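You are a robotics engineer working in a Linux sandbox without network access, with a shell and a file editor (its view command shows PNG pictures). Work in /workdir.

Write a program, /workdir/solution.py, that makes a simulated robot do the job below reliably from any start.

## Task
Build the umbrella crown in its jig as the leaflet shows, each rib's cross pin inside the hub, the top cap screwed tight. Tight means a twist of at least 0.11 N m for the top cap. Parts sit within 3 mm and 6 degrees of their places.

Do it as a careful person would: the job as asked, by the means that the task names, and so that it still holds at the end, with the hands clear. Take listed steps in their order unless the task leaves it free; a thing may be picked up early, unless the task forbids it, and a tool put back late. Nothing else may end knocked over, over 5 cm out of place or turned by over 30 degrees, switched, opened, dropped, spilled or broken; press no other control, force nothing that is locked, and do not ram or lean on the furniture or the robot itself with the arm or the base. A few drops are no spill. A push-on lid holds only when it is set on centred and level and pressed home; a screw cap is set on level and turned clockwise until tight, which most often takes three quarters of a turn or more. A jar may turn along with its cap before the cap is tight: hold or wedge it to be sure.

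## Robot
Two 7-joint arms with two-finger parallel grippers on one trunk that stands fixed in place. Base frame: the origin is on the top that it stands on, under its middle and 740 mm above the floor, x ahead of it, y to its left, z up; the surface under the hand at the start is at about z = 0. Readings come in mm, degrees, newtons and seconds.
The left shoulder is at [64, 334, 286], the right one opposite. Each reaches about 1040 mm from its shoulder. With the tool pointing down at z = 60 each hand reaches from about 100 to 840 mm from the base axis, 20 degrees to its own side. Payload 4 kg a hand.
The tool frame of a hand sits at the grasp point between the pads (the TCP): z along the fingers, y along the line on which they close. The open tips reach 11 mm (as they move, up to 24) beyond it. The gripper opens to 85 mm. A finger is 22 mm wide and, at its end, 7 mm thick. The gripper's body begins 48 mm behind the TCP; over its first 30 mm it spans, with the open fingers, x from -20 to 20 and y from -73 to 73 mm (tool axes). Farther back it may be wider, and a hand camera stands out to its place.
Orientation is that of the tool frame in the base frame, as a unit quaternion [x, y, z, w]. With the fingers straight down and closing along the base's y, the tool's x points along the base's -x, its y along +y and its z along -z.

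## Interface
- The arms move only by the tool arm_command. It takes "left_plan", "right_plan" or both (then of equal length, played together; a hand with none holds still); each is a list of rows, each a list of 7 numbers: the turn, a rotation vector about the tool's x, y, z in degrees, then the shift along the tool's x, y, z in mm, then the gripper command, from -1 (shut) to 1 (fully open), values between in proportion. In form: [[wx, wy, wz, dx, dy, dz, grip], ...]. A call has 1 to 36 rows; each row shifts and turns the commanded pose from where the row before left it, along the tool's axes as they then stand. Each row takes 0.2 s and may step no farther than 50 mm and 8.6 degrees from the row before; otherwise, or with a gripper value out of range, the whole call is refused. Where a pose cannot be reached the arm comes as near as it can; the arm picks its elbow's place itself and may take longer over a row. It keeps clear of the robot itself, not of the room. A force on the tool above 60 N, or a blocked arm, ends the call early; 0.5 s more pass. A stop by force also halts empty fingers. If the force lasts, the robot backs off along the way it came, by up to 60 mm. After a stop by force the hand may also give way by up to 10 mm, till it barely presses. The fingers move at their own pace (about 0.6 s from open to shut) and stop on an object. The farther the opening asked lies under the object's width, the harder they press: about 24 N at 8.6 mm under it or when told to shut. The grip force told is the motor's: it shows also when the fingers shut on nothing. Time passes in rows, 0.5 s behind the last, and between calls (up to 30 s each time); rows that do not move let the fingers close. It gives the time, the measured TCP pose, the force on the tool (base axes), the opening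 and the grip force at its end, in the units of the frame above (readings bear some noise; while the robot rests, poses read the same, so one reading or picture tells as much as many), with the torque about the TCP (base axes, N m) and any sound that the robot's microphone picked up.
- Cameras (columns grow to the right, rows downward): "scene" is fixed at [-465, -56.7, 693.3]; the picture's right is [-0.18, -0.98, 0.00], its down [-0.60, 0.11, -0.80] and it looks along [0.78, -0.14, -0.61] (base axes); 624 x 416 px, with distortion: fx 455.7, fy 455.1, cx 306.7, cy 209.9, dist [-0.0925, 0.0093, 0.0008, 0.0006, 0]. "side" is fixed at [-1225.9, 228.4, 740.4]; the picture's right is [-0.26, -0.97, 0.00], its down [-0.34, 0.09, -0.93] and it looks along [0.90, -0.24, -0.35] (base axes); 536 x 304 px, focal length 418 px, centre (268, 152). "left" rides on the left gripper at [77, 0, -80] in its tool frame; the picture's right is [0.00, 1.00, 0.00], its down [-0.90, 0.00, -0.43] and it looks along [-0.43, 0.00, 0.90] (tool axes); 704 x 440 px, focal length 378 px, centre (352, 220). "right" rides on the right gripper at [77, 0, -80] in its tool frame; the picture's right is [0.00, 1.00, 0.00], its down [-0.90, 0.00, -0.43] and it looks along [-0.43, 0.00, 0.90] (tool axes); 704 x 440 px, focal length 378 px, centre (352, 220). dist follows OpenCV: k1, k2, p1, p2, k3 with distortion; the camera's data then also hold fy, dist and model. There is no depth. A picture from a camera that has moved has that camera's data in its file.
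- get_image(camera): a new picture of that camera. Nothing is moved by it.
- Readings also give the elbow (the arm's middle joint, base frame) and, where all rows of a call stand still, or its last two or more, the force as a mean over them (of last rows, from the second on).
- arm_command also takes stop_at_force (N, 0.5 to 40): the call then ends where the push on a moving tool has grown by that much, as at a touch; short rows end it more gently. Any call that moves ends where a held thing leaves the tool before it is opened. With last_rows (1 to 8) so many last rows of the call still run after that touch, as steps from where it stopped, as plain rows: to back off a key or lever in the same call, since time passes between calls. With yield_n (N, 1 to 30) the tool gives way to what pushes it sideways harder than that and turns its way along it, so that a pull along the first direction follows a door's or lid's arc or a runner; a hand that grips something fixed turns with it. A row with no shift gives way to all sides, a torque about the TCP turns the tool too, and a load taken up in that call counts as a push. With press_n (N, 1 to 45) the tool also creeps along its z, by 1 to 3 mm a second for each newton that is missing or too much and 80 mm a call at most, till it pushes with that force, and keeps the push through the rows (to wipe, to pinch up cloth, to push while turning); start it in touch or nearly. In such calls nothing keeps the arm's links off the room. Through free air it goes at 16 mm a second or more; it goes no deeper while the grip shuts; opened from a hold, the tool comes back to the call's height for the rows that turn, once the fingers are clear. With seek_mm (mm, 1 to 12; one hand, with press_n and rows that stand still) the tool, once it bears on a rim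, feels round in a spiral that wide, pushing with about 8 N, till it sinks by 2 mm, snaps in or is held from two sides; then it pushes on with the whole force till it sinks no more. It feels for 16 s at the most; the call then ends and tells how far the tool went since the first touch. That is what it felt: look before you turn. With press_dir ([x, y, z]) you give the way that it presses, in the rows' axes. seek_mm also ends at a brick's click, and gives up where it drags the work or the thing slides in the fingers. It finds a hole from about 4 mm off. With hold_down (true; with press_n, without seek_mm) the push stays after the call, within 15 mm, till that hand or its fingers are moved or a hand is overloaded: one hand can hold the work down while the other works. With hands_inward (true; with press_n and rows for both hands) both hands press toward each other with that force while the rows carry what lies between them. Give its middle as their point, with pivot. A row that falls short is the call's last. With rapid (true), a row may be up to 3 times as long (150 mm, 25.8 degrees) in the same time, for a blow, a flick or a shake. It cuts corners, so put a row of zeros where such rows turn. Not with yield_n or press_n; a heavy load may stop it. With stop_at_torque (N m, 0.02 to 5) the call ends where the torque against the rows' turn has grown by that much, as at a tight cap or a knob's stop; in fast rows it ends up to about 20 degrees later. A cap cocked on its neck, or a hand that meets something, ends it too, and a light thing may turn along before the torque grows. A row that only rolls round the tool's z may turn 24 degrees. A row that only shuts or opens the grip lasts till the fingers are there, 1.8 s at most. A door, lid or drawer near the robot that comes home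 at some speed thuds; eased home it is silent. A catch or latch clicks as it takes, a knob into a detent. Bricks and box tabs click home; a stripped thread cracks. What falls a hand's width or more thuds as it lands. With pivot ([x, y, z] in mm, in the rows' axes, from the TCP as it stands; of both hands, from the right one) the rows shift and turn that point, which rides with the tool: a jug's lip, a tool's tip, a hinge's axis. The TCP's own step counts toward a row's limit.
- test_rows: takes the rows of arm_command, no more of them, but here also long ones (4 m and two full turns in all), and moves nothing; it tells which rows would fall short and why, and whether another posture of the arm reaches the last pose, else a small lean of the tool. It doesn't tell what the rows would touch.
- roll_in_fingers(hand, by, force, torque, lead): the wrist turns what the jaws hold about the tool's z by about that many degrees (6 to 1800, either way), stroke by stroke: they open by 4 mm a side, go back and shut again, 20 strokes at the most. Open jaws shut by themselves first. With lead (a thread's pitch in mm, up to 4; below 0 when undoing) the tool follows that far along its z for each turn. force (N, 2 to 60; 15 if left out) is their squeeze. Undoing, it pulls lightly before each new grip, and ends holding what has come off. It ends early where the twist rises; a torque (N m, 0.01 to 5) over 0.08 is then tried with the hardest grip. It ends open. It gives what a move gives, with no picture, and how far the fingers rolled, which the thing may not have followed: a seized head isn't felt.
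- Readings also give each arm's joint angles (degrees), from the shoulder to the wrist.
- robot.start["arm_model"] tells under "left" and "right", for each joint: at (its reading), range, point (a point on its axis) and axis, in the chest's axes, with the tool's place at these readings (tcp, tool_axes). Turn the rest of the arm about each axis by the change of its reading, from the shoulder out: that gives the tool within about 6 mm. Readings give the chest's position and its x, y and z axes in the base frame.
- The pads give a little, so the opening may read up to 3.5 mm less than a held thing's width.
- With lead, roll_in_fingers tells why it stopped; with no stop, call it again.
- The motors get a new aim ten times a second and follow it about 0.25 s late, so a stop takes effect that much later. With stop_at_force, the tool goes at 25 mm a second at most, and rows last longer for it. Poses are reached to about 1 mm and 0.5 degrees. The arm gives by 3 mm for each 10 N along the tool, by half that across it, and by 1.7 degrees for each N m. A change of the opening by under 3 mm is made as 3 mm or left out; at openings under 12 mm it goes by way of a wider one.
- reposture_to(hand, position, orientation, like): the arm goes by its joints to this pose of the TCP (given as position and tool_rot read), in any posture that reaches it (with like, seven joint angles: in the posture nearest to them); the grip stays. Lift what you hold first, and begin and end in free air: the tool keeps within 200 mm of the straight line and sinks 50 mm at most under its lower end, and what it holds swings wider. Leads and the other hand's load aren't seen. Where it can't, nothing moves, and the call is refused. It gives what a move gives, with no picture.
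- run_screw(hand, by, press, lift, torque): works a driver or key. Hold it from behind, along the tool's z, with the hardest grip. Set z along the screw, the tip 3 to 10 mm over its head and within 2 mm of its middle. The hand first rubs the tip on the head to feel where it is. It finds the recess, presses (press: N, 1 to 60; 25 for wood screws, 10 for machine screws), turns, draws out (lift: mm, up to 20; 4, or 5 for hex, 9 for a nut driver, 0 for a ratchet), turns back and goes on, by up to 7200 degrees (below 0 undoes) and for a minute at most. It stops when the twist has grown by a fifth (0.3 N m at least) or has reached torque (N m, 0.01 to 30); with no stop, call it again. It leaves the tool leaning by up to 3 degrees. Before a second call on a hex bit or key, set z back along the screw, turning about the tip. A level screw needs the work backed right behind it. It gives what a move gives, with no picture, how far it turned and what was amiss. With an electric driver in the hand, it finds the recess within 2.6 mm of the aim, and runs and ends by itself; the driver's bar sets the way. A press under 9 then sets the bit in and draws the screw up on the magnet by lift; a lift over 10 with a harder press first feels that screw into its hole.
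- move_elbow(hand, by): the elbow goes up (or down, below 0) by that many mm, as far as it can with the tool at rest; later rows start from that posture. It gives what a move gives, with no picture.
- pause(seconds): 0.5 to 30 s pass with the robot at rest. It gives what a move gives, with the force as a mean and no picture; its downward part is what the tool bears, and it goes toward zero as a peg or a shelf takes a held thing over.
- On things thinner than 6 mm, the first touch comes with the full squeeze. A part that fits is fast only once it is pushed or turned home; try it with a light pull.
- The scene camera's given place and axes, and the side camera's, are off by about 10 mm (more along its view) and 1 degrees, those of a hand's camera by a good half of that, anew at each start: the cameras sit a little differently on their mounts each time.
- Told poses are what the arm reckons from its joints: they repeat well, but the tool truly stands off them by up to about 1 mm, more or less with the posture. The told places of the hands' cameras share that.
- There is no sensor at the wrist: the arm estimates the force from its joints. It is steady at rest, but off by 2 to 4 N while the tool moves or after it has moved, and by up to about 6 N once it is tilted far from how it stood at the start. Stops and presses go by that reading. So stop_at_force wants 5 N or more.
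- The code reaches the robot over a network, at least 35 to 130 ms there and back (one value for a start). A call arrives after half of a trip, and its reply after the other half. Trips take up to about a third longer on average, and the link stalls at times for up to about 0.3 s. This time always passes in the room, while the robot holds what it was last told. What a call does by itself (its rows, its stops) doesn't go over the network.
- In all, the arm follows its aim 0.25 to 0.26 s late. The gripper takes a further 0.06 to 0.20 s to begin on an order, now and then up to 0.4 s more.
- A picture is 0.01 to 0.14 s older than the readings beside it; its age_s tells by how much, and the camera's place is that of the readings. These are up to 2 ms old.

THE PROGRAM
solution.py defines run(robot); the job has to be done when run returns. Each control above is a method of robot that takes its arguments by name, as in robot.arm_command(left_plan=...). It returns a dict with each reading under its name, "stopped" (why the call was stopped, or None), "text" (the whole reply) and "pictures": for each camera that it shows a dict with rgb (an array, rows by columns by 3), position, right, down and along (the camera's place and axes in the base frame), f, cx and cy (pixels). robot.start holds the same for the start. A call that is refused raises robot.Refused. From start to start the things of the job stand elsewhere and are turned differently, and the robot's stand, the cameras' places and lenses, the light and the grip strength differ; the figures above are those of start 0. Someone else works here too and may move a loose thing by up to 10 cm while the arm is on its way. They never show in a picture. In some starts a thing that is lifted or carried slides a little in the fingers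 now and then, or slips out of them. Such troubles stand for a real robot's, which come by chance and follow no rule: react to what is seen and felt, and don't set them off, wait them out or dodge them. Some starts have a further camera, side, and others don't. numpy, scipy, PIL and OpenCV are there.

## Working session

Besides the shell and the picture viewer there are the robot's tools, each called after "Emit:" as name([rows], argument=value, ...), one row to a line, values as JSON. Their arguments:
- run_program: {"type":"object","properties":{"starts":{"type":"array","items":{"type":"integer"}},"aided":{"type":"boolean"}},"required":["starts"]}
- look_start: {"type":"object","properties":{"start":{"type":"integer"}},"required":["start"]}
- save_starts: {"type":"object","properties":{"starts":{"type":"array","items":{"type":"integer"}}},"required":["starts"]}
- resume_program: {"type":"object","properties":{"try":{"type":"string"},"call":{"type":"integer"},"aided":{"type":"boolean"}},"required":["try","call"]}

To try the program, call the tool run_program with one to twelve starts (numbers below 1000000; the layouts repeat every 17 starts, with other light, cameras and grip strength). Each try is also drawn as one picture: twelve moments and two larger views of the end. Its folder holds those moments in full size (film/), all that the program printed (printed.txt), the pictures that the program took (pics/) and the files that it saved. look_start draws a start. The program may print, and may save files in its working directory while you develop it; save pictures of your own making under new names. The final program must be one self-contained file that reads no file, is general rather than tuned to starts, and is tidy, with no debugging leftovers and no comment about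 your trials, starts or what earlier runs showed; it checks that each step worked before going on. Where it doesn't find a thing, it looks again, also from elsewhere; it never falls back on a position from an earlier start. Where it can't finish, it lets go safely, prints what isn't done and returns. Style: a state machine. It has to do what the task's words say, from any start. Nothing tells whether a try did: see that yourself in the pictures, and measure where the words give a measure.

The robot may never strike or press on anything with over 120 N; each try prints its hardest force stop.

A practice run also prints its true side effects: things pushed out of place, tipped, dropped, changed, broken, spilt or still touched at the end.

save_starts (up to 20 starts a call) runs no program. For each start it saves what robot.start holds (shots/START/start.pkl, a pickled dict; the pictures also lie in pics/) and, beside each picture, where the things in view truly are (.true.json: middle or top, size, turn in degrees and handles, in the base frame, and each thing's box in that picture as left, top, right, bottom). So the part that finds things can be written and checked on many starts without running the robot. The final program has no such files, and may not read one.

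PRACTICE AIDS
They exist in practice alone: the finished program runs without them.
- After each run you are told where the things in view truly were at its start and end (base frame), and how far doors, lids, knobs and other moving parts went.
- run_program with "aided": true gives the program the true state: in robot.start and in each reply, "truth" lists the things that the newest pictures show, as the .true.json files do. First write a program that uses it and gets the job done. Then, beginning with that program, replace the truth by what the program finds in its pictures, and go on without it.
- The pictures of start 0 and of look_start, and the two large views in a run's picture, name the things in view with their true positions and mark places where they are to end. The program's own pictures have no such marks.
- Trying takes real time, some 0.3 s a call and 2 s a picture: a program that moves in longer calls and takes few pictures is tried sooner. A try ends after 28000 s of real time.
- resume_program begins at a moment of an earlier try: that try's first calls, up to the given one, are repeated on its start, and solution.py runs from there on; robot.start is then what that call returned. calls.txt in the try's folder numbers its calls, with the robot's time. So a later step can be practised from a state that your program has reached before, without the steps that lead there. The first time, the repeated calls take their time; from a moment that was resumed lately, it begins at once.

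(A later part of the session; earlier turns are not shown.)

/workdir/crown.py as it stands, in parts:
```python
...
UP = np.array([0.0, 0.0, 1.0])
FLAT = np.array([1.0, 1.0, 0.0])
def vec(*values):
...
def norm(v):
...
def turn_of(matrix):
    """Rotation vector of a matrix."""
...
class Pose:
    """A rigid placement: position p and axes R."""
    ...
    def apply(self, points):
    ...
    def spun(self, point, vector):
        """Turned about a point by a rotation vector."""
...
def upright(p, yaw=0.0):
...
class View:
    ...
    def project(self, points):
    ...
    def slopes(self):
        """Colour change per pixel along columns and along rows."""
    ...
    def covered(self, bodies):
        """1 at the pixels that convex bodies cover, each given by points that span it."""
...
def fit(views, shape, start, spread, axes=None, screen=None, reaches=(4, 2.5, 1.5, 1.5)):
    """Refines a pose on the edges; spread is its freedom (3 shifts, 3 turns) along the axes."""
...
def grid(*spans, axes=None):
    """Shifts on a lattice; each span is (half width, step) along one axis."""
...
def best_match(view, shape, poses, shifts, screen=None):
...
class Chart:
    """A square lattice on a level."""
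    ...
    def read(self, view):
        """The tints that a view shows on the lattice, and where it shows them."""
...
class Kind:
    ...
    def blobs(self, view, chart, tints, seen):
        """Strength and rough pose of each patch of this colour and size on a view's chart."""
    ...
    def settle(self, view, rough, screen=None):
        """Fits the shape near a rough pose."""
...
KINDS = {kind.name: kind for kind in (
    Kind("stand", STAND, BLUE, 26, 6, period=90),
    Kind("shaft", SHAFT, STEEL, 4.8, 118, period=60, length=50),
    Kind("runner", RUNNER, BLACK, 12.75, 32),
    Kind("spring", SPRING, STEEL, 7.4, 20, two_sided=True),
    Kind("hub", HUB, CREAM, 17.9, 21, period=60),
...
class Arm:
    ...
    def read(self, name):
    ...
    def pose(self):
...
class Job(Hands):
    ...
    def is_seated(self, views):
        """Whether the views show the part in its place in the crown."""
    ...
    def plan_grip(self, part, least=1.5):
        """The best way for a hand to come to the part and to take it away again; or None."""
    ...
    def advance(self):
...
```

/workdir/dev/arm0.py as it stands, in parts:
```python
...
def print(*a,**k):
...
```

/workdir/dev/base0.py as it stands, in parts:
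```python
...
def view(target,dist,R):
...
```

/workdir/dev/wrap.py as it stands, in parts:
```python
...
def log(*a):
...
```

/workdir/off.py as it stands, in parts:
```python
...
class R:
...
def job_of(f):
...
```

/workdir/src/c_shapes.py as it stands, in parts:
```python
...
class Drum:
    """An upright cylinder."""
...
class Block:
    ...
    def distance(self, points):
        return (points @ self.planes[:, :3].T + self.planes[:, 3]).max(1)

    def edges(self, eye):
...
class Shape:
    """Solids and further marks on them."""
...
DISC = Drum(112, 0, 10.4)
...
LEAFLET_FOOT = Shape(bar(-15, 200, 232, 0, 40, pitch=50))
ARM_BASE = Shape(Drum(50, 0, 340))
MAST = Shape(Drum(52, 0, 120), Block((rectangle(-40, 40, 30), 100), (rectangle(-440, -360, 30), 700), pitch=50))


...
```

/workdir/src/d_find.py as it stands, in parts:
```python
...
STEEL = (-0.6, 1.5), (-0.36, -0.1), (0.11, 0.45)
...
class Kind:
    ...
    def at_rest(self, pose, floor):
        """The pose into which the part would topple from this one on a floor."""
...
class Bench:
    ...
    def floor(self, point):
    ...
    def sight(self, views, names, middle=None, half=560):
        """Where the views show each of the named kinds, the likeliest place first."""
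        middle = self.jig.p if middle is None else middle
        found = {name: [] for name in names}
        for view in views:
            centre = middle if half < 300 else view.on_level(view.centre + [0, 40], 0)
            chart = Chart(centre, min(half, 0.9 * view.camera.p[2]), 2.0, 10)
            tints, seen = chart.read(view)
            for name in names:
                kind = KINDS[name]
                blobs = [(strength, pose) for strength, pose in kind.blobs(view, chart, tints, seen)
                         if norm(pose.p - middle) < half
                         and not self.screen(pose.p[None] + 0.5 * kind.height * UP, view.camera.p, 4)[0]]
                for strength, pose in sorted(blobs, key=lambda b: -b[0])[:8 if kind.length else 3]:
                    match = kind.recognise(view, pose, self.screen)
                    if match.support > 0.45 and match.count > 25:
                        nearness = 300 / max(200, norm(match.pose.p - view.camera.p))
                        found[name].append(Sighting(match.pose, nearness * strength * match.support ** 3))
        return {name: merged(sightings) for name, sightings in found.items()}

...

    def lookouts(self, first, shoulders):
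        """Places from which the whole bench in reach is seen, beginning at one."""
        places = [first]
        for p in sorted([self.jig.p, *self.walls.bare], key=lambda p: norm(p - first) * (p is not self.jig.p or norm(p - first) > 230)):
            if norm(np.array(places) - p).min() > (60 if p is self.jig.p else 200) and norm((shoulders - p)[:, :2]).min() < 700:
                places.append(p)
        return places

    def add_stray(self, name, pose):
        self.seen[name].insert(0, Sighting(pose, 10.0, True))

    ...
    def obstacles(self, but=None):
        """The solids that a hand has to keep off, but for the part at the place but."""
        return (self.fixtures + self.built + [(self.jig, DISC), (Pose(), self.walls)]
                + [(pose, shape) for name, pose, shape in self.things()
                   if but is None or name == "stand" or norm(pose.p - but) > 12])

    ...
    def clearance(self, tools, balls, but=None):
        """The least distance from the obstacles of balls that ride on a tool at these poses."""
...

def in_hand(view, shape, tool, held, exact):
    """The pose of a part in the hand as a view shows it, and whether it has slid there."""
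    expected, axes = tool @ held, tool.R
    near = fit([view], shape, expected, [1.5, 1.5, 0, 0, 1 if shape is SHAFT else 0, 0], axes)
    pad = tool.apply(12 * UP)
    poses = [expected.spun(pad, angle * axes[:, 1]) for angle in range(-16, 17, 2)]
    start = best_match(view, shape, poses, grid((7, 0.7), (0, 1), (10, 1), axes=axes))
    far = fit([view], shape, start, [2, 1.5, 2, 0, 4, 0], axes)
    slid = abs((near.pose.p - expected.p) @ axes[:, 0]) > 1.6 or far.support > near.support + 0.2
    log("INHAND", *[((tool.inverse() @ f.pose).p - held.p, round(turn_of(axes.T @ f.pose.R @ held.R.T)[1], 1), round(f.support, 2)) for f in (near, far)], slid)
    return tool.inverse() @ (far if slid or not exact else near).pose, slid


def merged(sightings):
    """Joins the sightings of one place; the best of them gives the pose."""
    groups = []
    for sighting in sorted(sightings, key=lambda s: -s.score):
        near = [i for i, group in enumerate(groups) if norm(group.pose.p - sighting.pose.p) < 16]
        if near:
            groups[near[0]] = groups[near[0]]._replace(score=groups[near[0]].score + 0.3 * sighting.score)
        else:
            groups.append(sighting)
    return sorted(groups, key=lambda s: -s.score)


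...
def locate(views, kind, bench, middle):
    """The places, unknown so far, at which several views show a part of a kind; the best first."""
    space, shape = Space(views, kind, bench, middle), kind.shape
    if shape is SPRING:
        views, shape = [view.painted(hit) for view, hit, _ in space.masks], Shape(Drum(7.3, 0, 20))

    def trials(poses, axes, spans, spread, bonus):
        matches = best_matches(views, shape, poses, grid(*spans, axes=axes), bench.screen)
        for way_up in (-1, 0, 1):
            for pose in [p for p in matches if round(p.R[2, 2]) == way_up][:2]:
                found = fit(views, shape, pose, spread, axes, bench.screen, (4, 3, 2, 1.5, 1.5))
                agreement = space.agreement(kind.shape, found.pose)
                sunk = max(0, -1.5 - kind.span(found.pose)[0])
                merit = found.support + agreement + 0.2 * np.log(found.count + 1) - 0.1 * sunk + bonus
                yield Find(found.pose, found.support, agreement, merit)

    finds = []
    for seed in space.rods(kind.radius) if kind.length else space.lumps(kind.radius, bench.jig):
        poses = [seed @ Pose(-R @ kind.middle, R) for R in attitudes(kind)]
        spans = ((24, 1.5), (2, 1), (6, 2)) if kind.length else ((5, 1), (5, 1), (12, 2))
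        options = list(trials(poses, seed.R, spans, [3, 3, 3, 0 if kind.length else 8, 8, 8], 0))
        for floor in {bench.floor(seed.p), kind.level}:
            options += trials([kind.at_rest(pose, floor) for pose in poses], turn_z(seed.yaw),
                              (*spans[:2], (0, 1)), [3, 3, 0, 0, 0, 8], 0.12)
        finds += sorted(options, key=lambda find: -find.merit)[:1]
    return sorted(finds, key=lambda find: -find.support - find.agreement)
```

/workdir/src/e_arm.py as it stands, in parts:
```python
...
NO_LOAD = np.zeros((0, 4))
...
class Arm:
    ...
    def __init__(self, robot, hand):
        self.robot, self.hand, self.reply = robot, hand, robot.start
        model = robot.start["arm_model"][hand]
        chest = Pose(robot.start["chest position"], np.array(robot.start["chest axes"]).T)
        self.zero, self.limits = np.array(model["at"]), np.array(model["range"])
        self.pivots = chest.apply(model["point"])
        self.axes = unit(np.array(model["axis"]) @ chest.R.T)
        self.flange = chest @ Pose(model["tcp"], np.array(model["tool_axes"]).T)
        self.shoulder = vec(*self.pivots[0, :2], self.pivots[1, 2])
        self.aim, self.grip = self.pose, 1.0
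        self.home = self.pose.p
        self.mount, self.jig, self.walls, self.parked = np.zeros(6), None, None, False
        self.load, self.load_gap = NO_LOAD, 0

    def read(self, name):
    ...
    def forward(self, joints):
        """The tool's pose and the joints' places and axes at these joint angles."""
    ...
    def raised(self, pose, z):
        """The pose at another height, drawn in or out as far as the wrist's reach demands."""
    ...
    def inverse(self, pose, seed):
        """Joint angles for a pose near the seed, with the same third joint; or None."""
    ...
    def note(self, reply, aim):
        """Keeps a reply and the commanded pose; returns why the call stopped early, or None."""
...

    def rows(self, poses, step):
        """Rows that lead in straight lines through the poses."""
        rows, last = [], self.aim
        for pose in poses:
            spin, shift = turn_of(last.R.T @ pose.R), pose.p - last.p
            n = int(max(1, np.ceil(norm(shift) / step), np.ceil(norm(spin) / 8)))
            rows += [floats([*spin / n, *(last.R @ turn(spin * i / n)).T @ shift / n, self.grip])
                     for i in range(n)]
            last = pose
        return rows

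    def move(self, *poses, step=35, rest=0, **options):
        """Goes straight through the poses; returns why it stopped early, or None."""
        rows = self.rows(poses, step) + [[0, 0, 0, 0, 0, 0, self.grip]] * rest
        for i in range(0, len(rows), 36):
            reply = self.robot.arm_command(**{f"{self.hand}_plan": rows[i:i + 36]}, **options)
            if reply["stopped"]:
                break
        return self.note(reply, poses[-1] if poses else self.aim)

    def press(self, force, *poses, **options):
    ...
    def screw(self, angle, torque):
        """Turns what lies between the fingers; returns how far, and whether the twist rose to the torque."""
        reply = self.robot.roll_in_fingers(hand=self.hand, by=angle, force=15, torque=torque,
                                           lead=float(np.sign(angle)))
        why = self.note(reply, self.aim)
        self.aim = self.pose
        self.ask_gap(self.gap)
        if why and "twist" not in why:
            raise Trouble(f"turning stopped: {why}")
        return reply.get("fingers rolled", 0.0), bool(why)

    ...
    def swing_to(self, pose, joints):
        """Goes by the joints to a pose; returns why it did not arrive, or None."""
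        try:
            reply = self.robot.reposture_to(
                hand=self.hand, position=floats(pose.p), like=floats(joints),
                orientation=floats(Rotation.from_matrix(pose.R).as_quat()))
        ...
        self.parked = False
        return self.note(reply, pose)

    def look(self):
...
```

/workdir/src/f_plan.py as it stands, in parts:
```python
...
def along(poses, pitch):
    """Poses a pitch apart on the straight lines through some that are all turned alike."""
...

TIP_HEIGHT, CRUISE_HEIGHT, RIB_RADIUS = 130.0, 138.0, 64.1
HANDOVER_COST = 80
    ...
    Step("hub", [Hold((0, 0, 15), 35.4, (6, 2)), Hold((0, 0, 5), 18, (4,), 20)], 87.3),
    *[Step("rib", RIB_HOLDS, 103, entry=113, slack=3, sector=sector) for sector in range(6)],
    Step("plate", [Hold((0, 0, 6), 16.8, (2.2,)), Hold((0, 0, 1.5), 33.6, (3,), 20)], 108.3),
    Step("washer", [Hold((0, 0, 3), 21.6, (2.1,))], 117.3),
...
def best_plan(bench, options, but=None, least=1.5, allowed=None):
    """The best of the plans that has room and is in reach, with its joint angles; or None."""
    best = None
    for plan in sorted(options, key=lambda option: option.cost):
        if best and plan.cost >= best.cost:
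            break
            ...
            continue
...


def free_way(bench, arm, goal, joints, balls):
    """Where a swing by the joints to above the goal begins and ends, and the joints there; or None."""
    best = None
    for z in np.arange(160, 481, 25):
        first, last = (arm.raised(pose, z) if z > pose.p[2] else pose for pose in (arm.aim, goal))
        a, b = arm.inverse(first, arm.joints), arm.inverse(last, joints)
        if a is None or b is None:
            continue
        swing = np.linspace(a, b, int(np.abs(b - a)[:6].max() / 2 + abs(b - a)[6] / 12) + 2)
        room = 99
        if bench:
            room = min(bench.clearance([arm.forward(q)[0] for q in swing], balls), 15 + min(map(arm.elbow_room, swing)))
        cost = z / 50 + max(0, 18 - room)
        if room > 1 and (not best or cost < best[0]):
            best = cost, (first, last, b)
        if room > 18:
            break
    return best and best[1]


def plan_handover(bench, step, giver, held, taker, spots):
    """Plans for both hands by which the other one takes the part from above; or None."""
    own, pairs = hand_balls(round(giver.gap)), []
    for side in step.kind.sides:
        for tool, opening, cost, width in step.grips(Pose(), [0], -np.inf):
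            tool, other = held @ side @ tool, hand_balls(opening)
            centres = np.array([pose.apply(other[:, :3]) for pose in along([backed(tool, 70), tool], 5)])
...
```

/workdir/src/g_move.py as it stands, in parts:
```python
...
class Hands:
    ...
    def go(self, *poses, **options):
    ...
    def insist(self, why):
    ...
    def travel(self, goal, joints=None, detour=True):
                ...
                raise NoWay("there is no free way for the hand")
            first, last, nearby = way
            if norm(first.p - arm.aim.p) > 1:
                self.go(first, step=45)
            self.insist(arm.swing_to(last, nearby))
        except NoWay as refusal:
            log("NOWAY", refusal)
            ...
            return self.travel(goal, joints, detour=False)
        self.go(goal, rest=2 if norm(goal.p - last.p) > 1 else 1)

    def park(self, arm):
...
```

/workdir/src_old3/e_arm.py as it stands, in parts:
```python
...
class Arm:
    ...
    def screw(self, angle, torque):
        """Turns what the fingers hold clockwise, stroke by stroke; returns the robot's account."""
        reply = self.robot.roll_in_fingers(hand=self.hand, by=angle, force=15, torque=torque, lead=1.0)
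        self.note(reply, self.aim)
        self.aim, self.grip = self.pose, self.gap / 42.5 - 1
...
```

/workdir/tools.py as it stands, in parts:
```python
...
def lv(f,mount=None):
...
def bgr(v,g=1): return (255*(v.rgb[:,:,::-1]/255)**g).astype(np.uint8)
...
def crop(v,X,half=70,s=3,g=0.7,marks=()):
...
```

```bash
cd /workdir && sed -n 82,140p runs/017_start14/log.txt | cut -c1-190; grep -n 'HELD\|INHAND' runs/01[78]*/log.txt | cut -c6-150 | awk 'NR<=70'
```

```text
STEP runner None
PLAN left [451.65 216.74  46.01] 45.0 0.0 [ 16.  25.   0. 108.  -0.  47. 119.] 6.011764705882342
   . l t152.6 aim [331.41 155.25 200.  ] y-150 t0 err [ 0.19 -0.65 -0.2 ] F[ 1.  -0.4 -3.5] g42.0 q[ 32  10   0 117   0  53 -63]  
   . l t162.4 aim [451.65 216.74 200.  ] y45 t0 err [ 0.15 -0.24 -0.1 ] F[ 0.3 -0.6 -2.1] g42.0 q[ 15  20  -2 103   1  57 118]  
   . l t163.8 aim [451.65 216.74 146.01] y45 t0 err [-0.25  0.46  0.19] F[-0.9  0.6 -3.9] g42.0 q[ 15  25  -2 108   1  48 118]  
   [v019] left [452.26 217.54 146.5 ]
REFIND [([451.7, 215.6, 0.0], 0.0, 0.44)]
PLAN left [451.69 215.63  46.01] 45.0 0.0 [ 16.  25.   0. 108.  -0.  47. 119.] 6.011764705882342
   . l t167.1 aim [451.69 215.63  76.01] y45 t0 err [-0.39  0.17 -0.01] F[-2.  -1.1 -2.5] g42.0 q[ 16  32  -1 112   1  36 118]  
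   [v020] left [451.98 215.99  76.08]
REFIND []
TROUBLE lost
   . l t168.6 aim [451.69 215.63  76.01] y45 t0 err [-0.39  0.17  0.09] F[-2.  -1.2 -2.4] g85.2 q[ 16  32  -1 112   1  36 118]  
   . l t170.5 aim [451.69 215.63 260.  ] y45 t0 err [-0.39 -0.13  0.  ] F[-1.6 -0.1 -2.8] g85.2 q[ 14  16  -3  96   1  68 118]  
   . l t183.9 aim [451.3 215.8 260. ] y-61 t0 err [-0.2 -0.1 -0.3] F[-0.3 -0.3 -3.1] g85.2 q[  17   16    1   97    0   67 -135]  
   . l t185.0 aim [451.3 215.8 260. ] y-61 t0 err [-0.2  0.  -0.3] F[-0.2 -0.1 -3.1] g85.2 q[  17   16    1   97    0   67 -135]  
   [v021] left [451.9  216.04 259.69]
   . l t190.3 aim [451.3 215.8 260. ] y-151 t0 err [0.2 0.  0.1] F[-1.  -0.6 -3.7] g85.2 q[ 14  16  -2  96   1  68 -46]  
   . l t191.5 aim [451.3 215.8 260. ] y-151 t0 err [0.2 0.  0.2] F[-0.9 -0.4 -3.6] g85.2 q[ 15  16  -2  96   1  68 -46]  
   [v022] left [451.92 216.12 260.14]
   . l t196.8 aim [451.3 215.8 260. ] y119 t0 err [-0.1 -0.2 -0.2] F[ 0.1 -0.8 -2.8] g85.2 q[15 16 -2 96  0 67 45]  
   . l t197.9 aim [451.3 215.8 260. ] y119 t0 err [-0.1 -0.2 -0.2] F[ 0.4 -0.7 -2.7] g85.2 q[15 16 -2 96  0 67 45]  
   [v023] left [451.65 215.81 259.9 ]
   . l t203.2 aim [451.3 215.8 260. ] y29 t0 err [ 0.4  0.2 -0.3] F[-1.1  2.  -1.7] g85.2 q[ 14  16  -3  96   1  67 134]  
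   . l t204.3 aim [451.3 215.8 260. ] y29 t0 err [ 0.4  0.2 -0.3] F[-1.   1.9 -1.7] g85.2 q[ 14  16  -3  96   1  67 134]  
   [v024] left [452.24 216.19 259.94]
STEP runner None
PLAN left [384.7  286.34  46.01] 60.0 0.0 [  7.  16.   0. 122.   0.  42. 113.] 6.011764705882342
   . l t207.4 aim [384.7  286.34 170.  ] y60 t0 err [0.1  0.86 0.3 ] F[-0.2 -0.4 -2.8] g85.2 q[  7  14   0 120   0  47 112]  
   . l t209.1 aim [384.7  286.34 146.01] y60 t0 err [ 0.1   0.26 -0.11] F[-0.2 -0.3 -3.7] g42.4 q[  7  16   0 122   0  42 112]  
   [v025] left [385.32 286.83 145.7 ]
REFIND [([383.9, 286.1, 0.0], 0.0, 0.47)]
PLAN left [383.93 286.1   46.01] 60.0 0.0 [  8.  16.   0. 122.   0.  42. 112.] 6.011764705882342
   . l t212.0 aim [383.93 286.1   76.01] y60 t0 err [-0.13  0.   -0.41] F[-0.2  0.  -0.9] g42.4 q[  7  26  -1 127   1  27 112]  
   [v026] left [384.55 286.59  75.88]
REFIND [([384.0, 286.1, 0.0], 0.0, 0.34)]
   . l t213.6 aim [383.99 286.07  52.01] y60 t0 err [ 0.21 -0.07  0.09] F[-0.4 -0.7 -3.2] g42.4 q[  7  30  -1 128   1  23 111]  
ALIGN [-0.21  0.07 -0.09] [ 0.06 -0.1  -0.16]
   . l t214.9 aim [383.77 286.14  45.92] y60 t0 err [ 0.33 -0.04  0.38] F[ 1.   0.  -4.1] g42.4 q[  7  30  -1 128   1  22 111]  
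   . l t216.3 aim [383.77 286.14  45.92] y60 t0 err [ 0.53 -0.04  0.58] F[ 0.9  0.  -4. ] g25.6 q[  7  30  -1 128   1  22 111]  
   [v027] left [384.92 286.28  46.31]
GRIP 25.6 held [ 0.69 -0.15 46.5 ] [ 0.02 -0.69  0.  ] 0.0 0.6710399968283517
   . l t217.7 aim [383.77 286.14  75.92] y60 t0 err [ 0.23  0.66 -0.02] F[-1. -1. -4.] g25.6 q[  6  26  -2 127   1  27 111]  
PLACE [331.62 156.12  78.5 ] 30.291149469858283 [ 32.   9.   0. 115.  -0.  56. 117.] 22.496192854004068
   . l t219.5 aim [383.77 286.14 218.43] y60 t0 err [-0.77  0.36  0.57] F[-0.8 -1.2 -3.9] g25.6 q[  4   9  -4 115   1  57 112]  
   . l t221.1 aim [366.22 176.3  218.43] y30 t0 err [-0.12 -0.7   0.27] F[-0.7 -0.5 -1.3] g25.6 q[ 25  11  -2 112   0  57 123]  
   . l t222.2 aim [366.16 176.3  188.43] y30 t0 err [-0.36  0.1  -0.03] F[ 0.1  0.  -3.6] g25.6 q[ 25  14  -2 115   1  51 122]  
   [v028] left [366.64 176.7  188.45]
HOVER [-0.26  0.14  0.  ] 0.500138237243928 0.6696060737955227
TIPHERE [ -0.54  -0.42 130.  ] 0.8959826254075574
   . l t224.2 aim [330.72 154.98 179.5 ] y30 t1 err [0.08 0.12 0.1 ] F[ 0.5  0.8 -1.7] g25.6 q[ 30  12  -4 119   2  49 114]  
ALIGN [-0.08 -0.12 -0.1 ] [-0.17  0.01  0.02]
   [v029] left [331.29 155.36 179.55]
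   . l t231.2 aim [330.72 154.98  84.5 ] y30 t1 err [ 0.28  0.72 -1.  ] F[-2.6 -0.6 -2.3] g25.6 q[ 30  25  -4 127   5  29 112]  
SEAT runner [-0.43  0.39 37.  ] None
   [v030] left [331.63 155.87  83.66]
   . l t232.4 aim [330.72 154.98  84.5 ] y30 t1 err [ 0.28  0.72 -1.1 ] F[-1.2  0.6 -2.6] g38.0 q[ 30  25  -4 127   5  29 112]  
   . l t234.4 aim [330.72 154.98 175.  ] y30 t1 err [ 0.18  0.92 -1.  ] F[-0.9  0.1 -2.9] g38.0 q[ 29  13  -5 120   2  48 115]  
   [v031] left [331.62 155.92 174.15]
```

```bash
cd /workdir && cat > t3.py <<'EOF'
from off import *
import re
def pairs(run):
    last=None; name=None; H=None
    for l in open(run+'/log.txt'):
        if l.startswith('STEP'): name=l.split()[1]
        if l.startswith('   [v'): last=run+'/'+l.split()[0][1:-1]+'.pkl'
        if l.startswith('   > '): st=l.split()
        if l.startswith('HELD'): H=last
        if l.startswith('INHAND') and H:
            job=job_of(f'{run}/s{int(st[3]):04d}_carry.pkl'); yield name,lv(H),lv(last),job.held; H=None
def drift(before,after,bodies,mode):
    mask=(before.covered(bodies)*before.clear*after.clear)[...,None]
    a,b=[v.slopes[1] for v in (before,after)]
    if mode==0: a,b=[s/(norm(s)[...,None]+4) for s in (a,b)]
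    else: a,b=[(lambda m:m-cv2.GaussianBlur(m,(0,0),4))(norm(s)/(norm(s)+4))[...,None] for s in (a,b)]
    lags=np.arange(-30,31)
    sc=np.array([(a*mask*np.roll(b,-k,0)).sum()/np.sqrt((a*a*mask).sum()*(np.roll(b,-k,0)**2*mask).sum()) for k in lags])
    return lags[sc.argmax()],round(float(sc.max()),2),round(float(sc[abs(lags-lags[sc.argmax()])>3].max()),2)
if __name__=='__main__':
  ims=[]
  for run in sys.argv[1:]:
    for name,a,b,held in pairs(run):
        bodies=KINDS[name].shape.bodies(a.tool@held)
        print(name,drift(a,b,bodies,0),drift(a,b,bodies,1))
        if name!='rib' or len(ims)%8==6: ims+=[crop(v,(v.tool@held).apply(KINDS[name].middle),75,1.3) for v in (a,b)]
  ims+=[ims[0]*0]*(-len(ims)%8)
  cv2.imwrite('v/a.png',np.vstack([np.hstack(ims[i:i+8]) for i in range(0,len(ims),8)]))
EOF
python3 t3.py runs/023_start3 runs/023_start4
```

```text
runner (0, 0.91, 0.49) (0, 0.94, 0.11)
spring (0, 0.43, 0.33) (0, 0.23, 0.11)
spring (0, 0.59, 0.38) (0, 0.35, 0.1)
hub (0, 0.71, 0.33) (0, 0.63, 0.09)
hub (0, 0.91, 0.33) (0, 0.9, 0.11)
rib (0, 0.5, 0.28) (0, 0.5, 0.21)
rib (0, 0.33, 0.31) (0, 0.43, 0.16)
rib (-1, 0.47, 0.45) (-1, 0.47, 0.2)
rib (0, 0.5, 0.33) (0, 0.49, 0.17)
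rib (0, 0.85, 0.35) (0, 0.66, 0.16)
rib (0, 0.88, 0.27) (0, 0.75, 0.17)
runner (0, 0.77, 0.13) (0, 0.84, 0.18)
spring (0, 0.61, 0.32) (0, 0.54, 0.18)
hub (0, 0.79, 0.35) (0, 0.68, 0.13)
rib (0, 0.56, 0.25) (0, 0.58, 0.15)
rib (-1, 0.41, 0.19) (0, 0.48, 0.13)
rib (-1, 0.55, 0.19) (0, 0.57, 0.15)
rib (0, 0.54, 0.23) (0, 0.58, 0.11)
rib (0, 0.78, 0.36) (0, 0.71, 0.27)
rib (-1, 0.61, 0.23) (0, 0.58, 0.14)
plate (0, 0.78, 0.22) (0, 0.75, 0.21)
washer (0, 0.47, 0.27) (0, 0.5, 0.28)
cap (0, 0.72, 0.5) (0, 0.5, 0.22)
```

View /workdir/v/a.png

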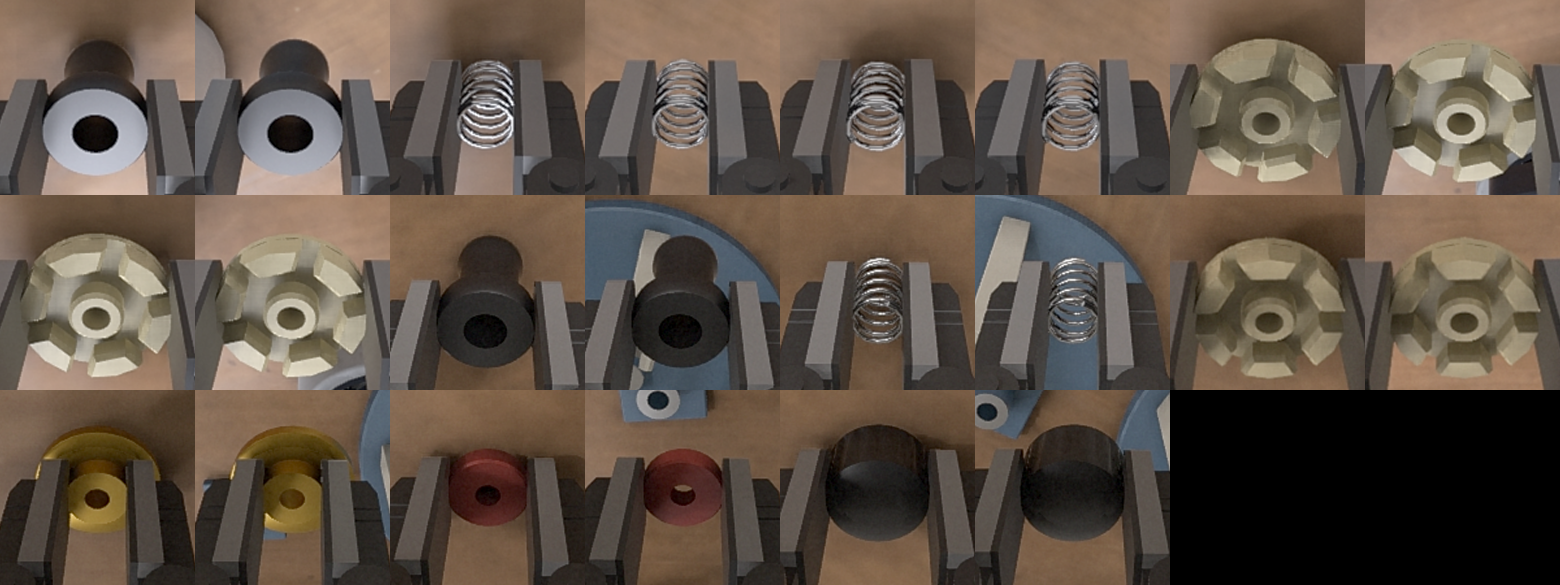

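```bash
cd /workdir && ls runs/023_start4/s00*.pkl runs/023_start4/s01[0-2]*.pkl | xargs -n1 basename | tr '\n' ' '; cat > t2.py <<'EOF'
from off import *
fs=sorted(glob.glob('runs/023_start4/s0*_choose.pkl'))[:3]
for f in fs:
    job=job_of(f); print(f,[(s.pose.p,round(s.score,2)) for s in job.bench.seen['spring']])
b=job.bench; step=job.step; part=b.seen['spring'][0].pose
print(job.plan_grip(part),job.plan_grip(part,-8))
EOF
python3 t2.py; grep -n -A12 'STEP spring' runs/023_start4/log.txt | head -20 | cut -c1-200
```

```text
s0000_survey.pkl s0039_approach.pkl s0039_choose.pkl s0046_grasp.pkl s0050_carry.pkl s0050_route.pkl s0054_seat.pkl s0057_release.pkl s0060_advance.pkl s0060_approach.pkl s0060_choose.pkl s0065_grasp.pkl s0069_carry.pkl s0069_route.pkl s0073_seat.pkl s0076_release.pkl s0079_advance.pkl s0079_choose.pkl s0079_search.pkl s0091_search.pkl s0103_search.pkl s0117_search.pkl s0129_approach.pkl s0129_choose.pkl runs/023_start4/s0039_choose.pkl [(array([343.46, 304.46,   0.  ]), 0.51), (array([362.11, 300.81,   0.  ]), 0.43), (array([479.06, 146.36,   0.  ]), 0.13), (array([ 244.9 , -187.39,    0.  ]), 0.1), (array([248.05, 318.02,   0.  ]), 0.09)]
runs/023_start4/s0060_choose.pkl [(array([479.06, 146.36,   0.  ]), 0.13), (array([343.46, 304.46,   0.  ]), 0.1), (array([ 244.9 , -187.39,    0.  ]), 0.1), (array([362.11, 300.81,   0.  ]), 0.09), (array([248.05, 318.02,   0.  ]), 0.02)]
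runs/023_start4/s0079_choose.pkl [(array([479.06, 146.36,   0.  ]), 0.13), (array([343.46, 304.46,   0.  ]), 0.1), (array([ 244.9 , -187.39,    0.  ]), 0.1), (array([362.11, 300.81,   0.  ]), 0.09), (array([248.05, 318.02,   0.  ]), 0.02)]
None None
121:STEP spring 0
122-   > search call 79
123-   . l t204.0 aim [360.93 108.59 210.  ] y5 t0 err [-0.33 -0.19  0.  ] F[ 3.   0.9 -0.3] g36.7 q[ 36  15   0 108   0  57 139]  
124-   . l t205.4 aim [360.93 108.59 210.  ] y5 t0 err [-0.33 -0.19 -0.1 ] F[ 3.   0.8 -0.3] g85.2 q[ 36  15   0 108   0  57 139]  
125-   [v021] left [360.6 108.4 209.9]
126-   . l t210.8 aim [328.24 135.64 210.  ] y95 t0 err [ 0.06  0.16 -0.1 ] F[4.1 0.4 0.1] g85.2 q[ 37  10   1 115   0  55  49]  
127-   . l t211.8 aim [328.24 135.64 210.  ] y95 t0 err [ 0.06  0.16 -0.2 ] F[4.2 0.4 0.2] g85.2 q[ 37  10   1 115   0  55  49]  
128-   [v022] left [328.3 135.8 209.8]
129-   . l t217.6 aim [301.2  102.95 210.  ] y-175 t0 err [-0.2  -0.15  0.  ] F[ 2.2 -0.6 -0.3] g85.2 q[ 45  10   2 115   0  55 -48]  
130-   . l t218.6 aim [301.2  102.95 210.  ] y-175 t0 err [-0.2  -0.15  0.  ] F[ 2.1 -0.6 -0.3] g85.2 q[ 45  10   2 115   0  55 -48]  
131-   [v023] left [301.  102.8 210. ]
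132-   . l t223.9 aim [333.88  75.9  210.  ] y-85 t0 err [0.02 0.2  0.1 ] F[1.6 0.4 0.8] g85.2 q[  44   15    2  108   -1   57 -137]  
133-   . l t224.9 aim [333.88  75.9  210.  ] y-85 t0 err [0.02 0.3  0.2 ] F[1.6 0.4 0.8] g85.2 q[  44   15    2  108   -1   57 -137]  
--
182:STEP spring 0
183-PLAN left [357.89 301.16  33.63] -64 0 30.4 0 [   5.   15.    0.  127.    0.   38. -121.]
184-   > approach call 129
185-   . l t380.1 aim [357.89 301.16 160.  ] y-64 t0 err [0.01 0.14 0.1 ] F[2.1 0.2 0.7] g85.2 q[   6   12    1  125   -1   44 -121]  
186-   . l t381.7 aim [357.89 301.16 136.14] y-64 t0 err [-0.19  0.24 -0.14] F[ 2.2 -0.7  0.5] g30.4 q[   7   14    2  128    0   38 -121]  
187-   [v037] left [357.7 301.4 136. ]
```

```bash
cd /workdir && sed -n 42,52p runs/023_start4/log.txt | cut -c1-160; cat > t2.py <<'EOF'
from off import *
job=job_of('runs/023_start4/s0039_approach.pkl'); b=job.bench
v=lv('runs/023_start4/v012.pkl'); k=KINDS['spring']
chart=Chart(vec(281,287,0),130,2.0,10); t,s=chart.read(v)
print([(round(float(a),2),p.p,k.settle(v,p,b.screen)[1:]) for a,p in k.blobs(v,chart,t,s)])
print(k.settle(v,upright([357.5,300.5,0]))[1:], v.project(vec(357,300,10)))
cv2.imwrite('v/a.png',bgr(v))
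EOF
python3 t2.py
```

```text
SEEN [481.06  25.77   0.  ] 3.0000000000000004 {'stand': [([282.0, 289.0], 0.9), ([266.0, 291.0], 0.15)], 'shaft': [([282.0, 289.0], 0.9), ([266.0, 291.0], 0.15
   > choose call 39
STEP shaft 0
PLAN left [281.84 289.26  92.4 ] -115 0 25 0 [ 10.  -6.   0. 126.   0.  60. -75.]
   > approach call 39
   . l t124.8 aim [281.84 289.26 238.  ] y-115 t0 err [-0.04  0.14  0.  ] F[ 0.9  0.6 -1.2] g85.2 q[ 10  -7   0 126   0  60 -75]  
   . l t126.4 aim [281.84 289.26 238.  ] y-115 t0 err [-0.24  0.14  0.  ] F[ 0.9  0.6 -1.2] g25.7 q[ 10  -6   0 126   0  60 -75]  
   [v012] left [281.6 289.4 238. ]
REFIND [([281.3, 287.5, 6.0], 34.4, 0.35)]
PLAN left [281.33 287.55  92.4 ] -86 0 25 1 [  11.   -6.    0.  126.    0.   60. -105.]
   . l t129.9 aim [281.33 287.55 238.  ] y-86 t0 err [ 0.07  0.55 -0.4 ] F[ 2.8  1.1 -0.4] g25.7 q[   7   -6   -3  126    0   60 -104]  
[(0.82, array([265., 257.,   0.]), (0.3495417946267723, 150)), (0.86, array([275., 275.,   0.]), (0.3022090541223723, 150)), (0.89, array([283., 401.,   0.]), (0.32243663016133306, 96)), (0.32, array([285., 185.,   0.]), (0.18886249924644263, 151)), (0.85, array([331., 195.,   0.]), (0.28020417590936025, 48)), (0.86, array([333., 173.,   0.]), (0.0, 0)), (0.85, array([333., 195.,   0.]), (0.0, 0)), (0.66, array([361., 297.,   0.]), (0.5850942323671892, 149))]
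(0.7011571378515871, 149) [426.62  99.9 ]
```

View /workdir/v/a.png

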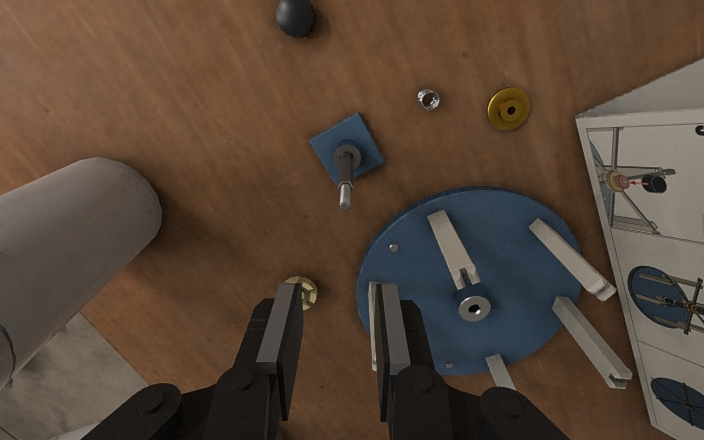

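```bash
cd /workdir && cat > ed.py <<'EOF'
import sys
def sub(f,a,b,n=1):
    f='src/'+f; s=open(f).read()
    assert s.count(a)>=1,('missing',f,a[:70])
    assert n==0 or s.count(a)==n,('count',s.count(a),f,a[:70])
    open(f,'w').write(s.replace(a,b))
def between(f,a,b,new):
    """replace from the start of a up to (not including) b"""
    f='src/'+f; s=open(f).read()
    assert s.count(a)==1,('count',s.count(a),f,a[:70])
    i=s.index(a); j=s.index(b,i+len(a)) if b else len(s)
    open(f,'w').write(s[:i]+new+s[j:])
EOF
cat > t1.py <<'EOF'
from ed import *
sub('c_shapes.py','''        return (points @ self.planes[:, :3].T + self.planes[:, 3]).max(1)
''','''        beyond = points @ self.planes[:, :3].T + self.planes[:, 3]
        outside = np.maximum(beyond, 0)
        corner = norm(outside) ** 2 / (norm(outside @ self.planes[:, :3]) + 1e-9)
        return np.where(outside.any(1), np.maximum(corner, beyond.max(1)), beyond.max(1))
''')
sub('c_shapes.py','''ARM_BASE = Shape(Drum(50, 0, 340))
''','''ARM_BASE = Shape(Drum(50, 0, 340))
ARM_ROOM = Shape(Drum(62, 0, 200), Drum(72, 200, 360), Drum(52, 360, 700))
''')
sub('d_find.py','''        return (self.fixtures + self.built + [(self.jig, DISC), (Pose(), self.walls)]
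''','''        return ([(pose, ARM_ROOM if shape is ARM_BASE else shape) for pose, shape in self.fixtures]
                + self.built + [(self.jig, DISC), (Pose(), self.walls)]
''')
sub('d_find.py','[:8 if kind.length else 3]','[:8 if kind.colour == STEEL else 3]')
between('d_find.py','    def lookouts(self','    def add_stray','''    def lookouts(self, firsts, shoulders):
        """Places from which the whole bench in reach is seen, beginning with the likeliest ones."""
        start = [*firsts, self.jig.p][0]
        others = sorted(self.walls.bare, key=lambda p: norm(p - start))
        near = [p for p in others if norm(p - start) < 260] if norm(self.jig.p - start) > 260 else []
        places = []
        for group, apart in ((firsts, 100), (near, 200), ([self.jig.p], 55), (others, 200)):
            for p in group:
                if all(norm((p - q)[:2]) > apart for q in places) and norm((shoulders - p)[:, :2]).min() < 760:
                    places.append(p * FLAT)
        return places

''')
between('d_find.py','def in_hand(','def merged','''def has_slid(before, after, bodies):
    """Whether a part in the hand, which the bodies span in one view, shows elsewhere in a later one."""
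    mask = before.covered(bodies) * before.clear
    edges = [norm(view.slopes[1]) / (norm(view.slopes[1]) + 4) for view in (before, after)]
    first, second = [image - cv2.GaussianBlur(image, (0, 0), 4) for image in edges]
    lag = max(range(-40, 41), key=lambda lag: (mask * first * np.roll(second, -lag, 0)).sum())
    log("INHAND", lag)
    return abs(lag) > 3


def in_hand(view, shape, tool, held):
    """The pose of a part in the hand as a view shows it, if it may have slid or swung between the pads."""
    expected, axes = tool @ held, tool.R
    poses = [expected.spun(tool.apply(12 * UP), angle * axes[:, 1]) for angle in range(-16, 17, 2)]
    start = best_match(view, shape, poses, grid((7, 0.7), (0, 1), (8, 2), axes=axes))
    found = fit([view], shape, start, [2, 1.5, 2, 0, 4, 0], axes)
    log("REFIT", (tool.inverse() @ found.pose).p - held.p, turn_of(axes.T @ found.pose.R @ held.R.T), found.support)
    return tool.inverse() @ found.pose


''')
sub('d_find.py','''        finds += sorted(options, key=lambda find: -find.merit)[:1]
''','''        if options:
            best = max(options, key=lambda find: find.merit)
            rested = kind.at_rest(best.pose, bench.floor(best.pose.apply(kind.middle)))
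            if not kind.length and norm(rested.apply(shape.points) - best.pose.apply(shape.points)).max() < 4:
                best = best._replace(pose=rested)
            finds.append(best)
''')
sub('e_arm.py','''        self.load, self.load_gap = NO_LOAD, 0
''','''        self.load, self.load_gap, self.failures = NO_LOAD, 0, []
''')
sub('e_arm.py','''    def rows(self, poses, step):''','''    def shortfall(self):
        """Notices where the robot has silently kept the hand from its aim."""
        if norm(self.pose.p - self.aim.p) < 5.5 and norm(turn_of(self.pose.R.T @ self.aim.R)) < 4:
            return None
        self.aim = self.pose
        return "it fell short of its aim"

    def rows(self, poses, step):''')
sub('e_arm.py','''        return self.note(reply, poses[-1] if poses else self.aim)
''','''        why = self.note(reply, poses[-1] if poses else self.aim)
        return why if why or "press_n" in options else self.shortfall()
''')
sub('e_arm.py','''        return self.note(reply, pose)
''','''        return self.note(reply, pose) or self.shortfall()
''')
sub('e_arm.py','''        reply = self.robot.roll_in_fingers(hand=self.hand, by=angle, force=15, torque=torque,
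                                           lead=float(np.sign(angle)))
''','''        reply = self.robot.roll_in_fingers(hand=self.hand, by=angle, force=15, torque=torque, lead=1.0)
''')
sub('f_plan.py','TIP_HEIGHT, CRUISE_HEIGHT, RIB_RADIUS = 130.0, 138.0, 64.1','TIP_HEIGHT, CRUISE_HEIGHT, SAFE_HEIGHT, RIB_RADIUS = 130.0, 138.0, 160.0, 64.6')
sub('f_plan.py','entry=113, slack=3, sector','entry=113, slack=1.2, sector')
sub('f_plan.py','(3,), 20)], 108.3),','(3,), 20)], 108.3, slack=1.5),')
sub('f_plan.py','''    best = None
    for plan in sorted(options, key=lambda option: option.cost):
''','''    def shunned(plan):
        end = plan.way[-1]
        fails = sum(norm(end.p - bad.p) < 40 and (end.R * bad.R).sum() > 2.8 for bad in plan.arm.failures)
        return plan._replace(cost=plan.cost + 25 * fails)

    best = None
    for plan in sorted(map(shunned, options), key=lambda option: option.cost):
''')
between('f_plan.py','def free_way(','def plan_handover','''def free_way(bench, arm, goal, joints, balls):
    """The poses that lead up to a swing by the joints, those that lead down to the goal, and the joints between."""
    def climb(pose, z):
        return [pose] + [arm.raised(pose, level) for level in sorted({SAFE_HEIGHT, z}) if level > pose.p[2] + 1]

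    best = None
    for z in np.arange(SAFE_HEIGHT, 481, 25):
        up, down = climb(arm.aim, z), climb(goal, z)
        a, b = arm.inverse(up[-1], arm.joints), arm.inverse(down[-1], joints)
        if a is None or b is None:
            continue
        swing = np.linspace(a, b, int(np.abs(b - a)[:6].max() / 2 + abs(b - a)[6] / 12) + 2)
        room = 99
        if bench:
            aloft = [pose for pose in along(up, 20) + along(down, 20) if pose.p[2] >= SAFE_HEIGHT]
            room = min(bench.clearance([arm.forward(q)[0] for q in swing], balls),
                       bench.clearance(aloft, balls) + 12, min(map(arm.elbow_room, swing)) + 15)
        cost = z / 50 + max(0, 18 - room)
        if room > 1 and (not best or cost < best[0]):
            best = cost, (up[1:], down[::-1], b)
        if room > 18:
            break
    return best and best[1]


''')
sub('g_move.py','''            first, last, nearby = way
            if norm(first.p - arm.aim.p) > 1:
                self.go(first, step=45)
            self.insist(arm.swing_to(last, nearby))
''','''            up, down, nearby = way
            if up:
                self.go(*up, step=45)
            self.insist(arm.swing_to(down[0], nearby))
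''')
sub('g_move.py','''        self.go(goal, rest=2 if norm(goal.p - last.p) > 1 else 1)
''','''        self.go(*down[1:], rest=2)
''')
EOF
python3 t1.py && cat > t2.py <<'EOF'
from off import *
from tools import runviews
crown.log=lambda *a: None
for run in ['runs/023_start3','runs/023_start4']:
    last=None
    for l in open(run+'/log.txt'):
        if l.startswith('   [v'): last=run+'/'+l.split()[0][1:-1]+'.pkl'
        if l.startswith('   > advance'):
            job=job_of(f'{run}/s{int(l.split()[3]):04d}_advance.pkl'); v=lv(last); out=[]
            crown.log=lambda *a: out.append((a[1],round(float(norm(a[2])),1),round(a[4],2),a[5]))
            job.is_seated([v]); job.advance()
            if job.todo: job.is_seated([v])
            print(out)
EOF
python3 t2.py
```

```text
[('shaft', 0.2, 0.79, 349), ('runner', 0.4, 0.16, 184)]
[('runner', 0.5, 0.73, 184), ('spring', 1.1, 0.18, 91)]
[('spring', 0.8, 0.66, 108), ('hub', 0.7, 0.15, 449)]
[('hub', 0.4, 0.64, 454), ('rib', 0.3, 0.06, 199)]
[('rib', 0.3, 0.82, 236), ('rib', 0.4, 0.13, 167)]
[('rib', 0.6, 0.88, 236), ('rib', 0.7, 0.12, 167)]
[('rib', 0.4, 0.88, 224), ('rib', 0.8, 0.07, 225)]
[('rib', 0.3, 0.9, 236), ('rib', 0.8, 0.12, 163)]
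[('rib', 0.6, 0.82, 225), ('rib', 0.9, 0.08, 225)]
[('rib', 0.4, 0.73, 225), ('plate', 0.1, 0.39, 197)]
[('shaft', 0.4, 0.6, 285), ('runner', 0.6, 0.15, 192)]
[('runner', 0.2, 0.71, 188), ('spring', 1.5, 0.22, 100)]
[('spring', 0.8, 0.45, 112), ('hub', 0.2, 0.14, 448)]
[('hub', 0.7, 0.57, 456), ('rib', 0.3, 0.1, 199)]
[('rib', 0.7, 0.8, 223), ('rib', 1.0, 0.13, 173)]
[('rib', 1.2, 0.83, 223), ('rib', 1.4, 0.14, 173)]
[('rib', 0.5, 0.82, 230), ('rib', 0.7, 0.09, 160)]
[('rib', 1.4, 0.85, 236), ('rib', 0.4, 0.11, 169)]
[('rib', 0.6, 0.79, 216), ('rib', 0.7, 0.09, 224)]
[('rib', 0.8, 0.88, 236), ('plate', 1.0, 0.34, 125)]
[('plate', 0.8, 0.81, 212), ('washer', 0.6, 0.3, 108)]
[('washer', 0.3, 0.63, 110), ('cap', 0.8, 0.22, 191)]
[('cap', 0.5, 0.45, 191)]
```

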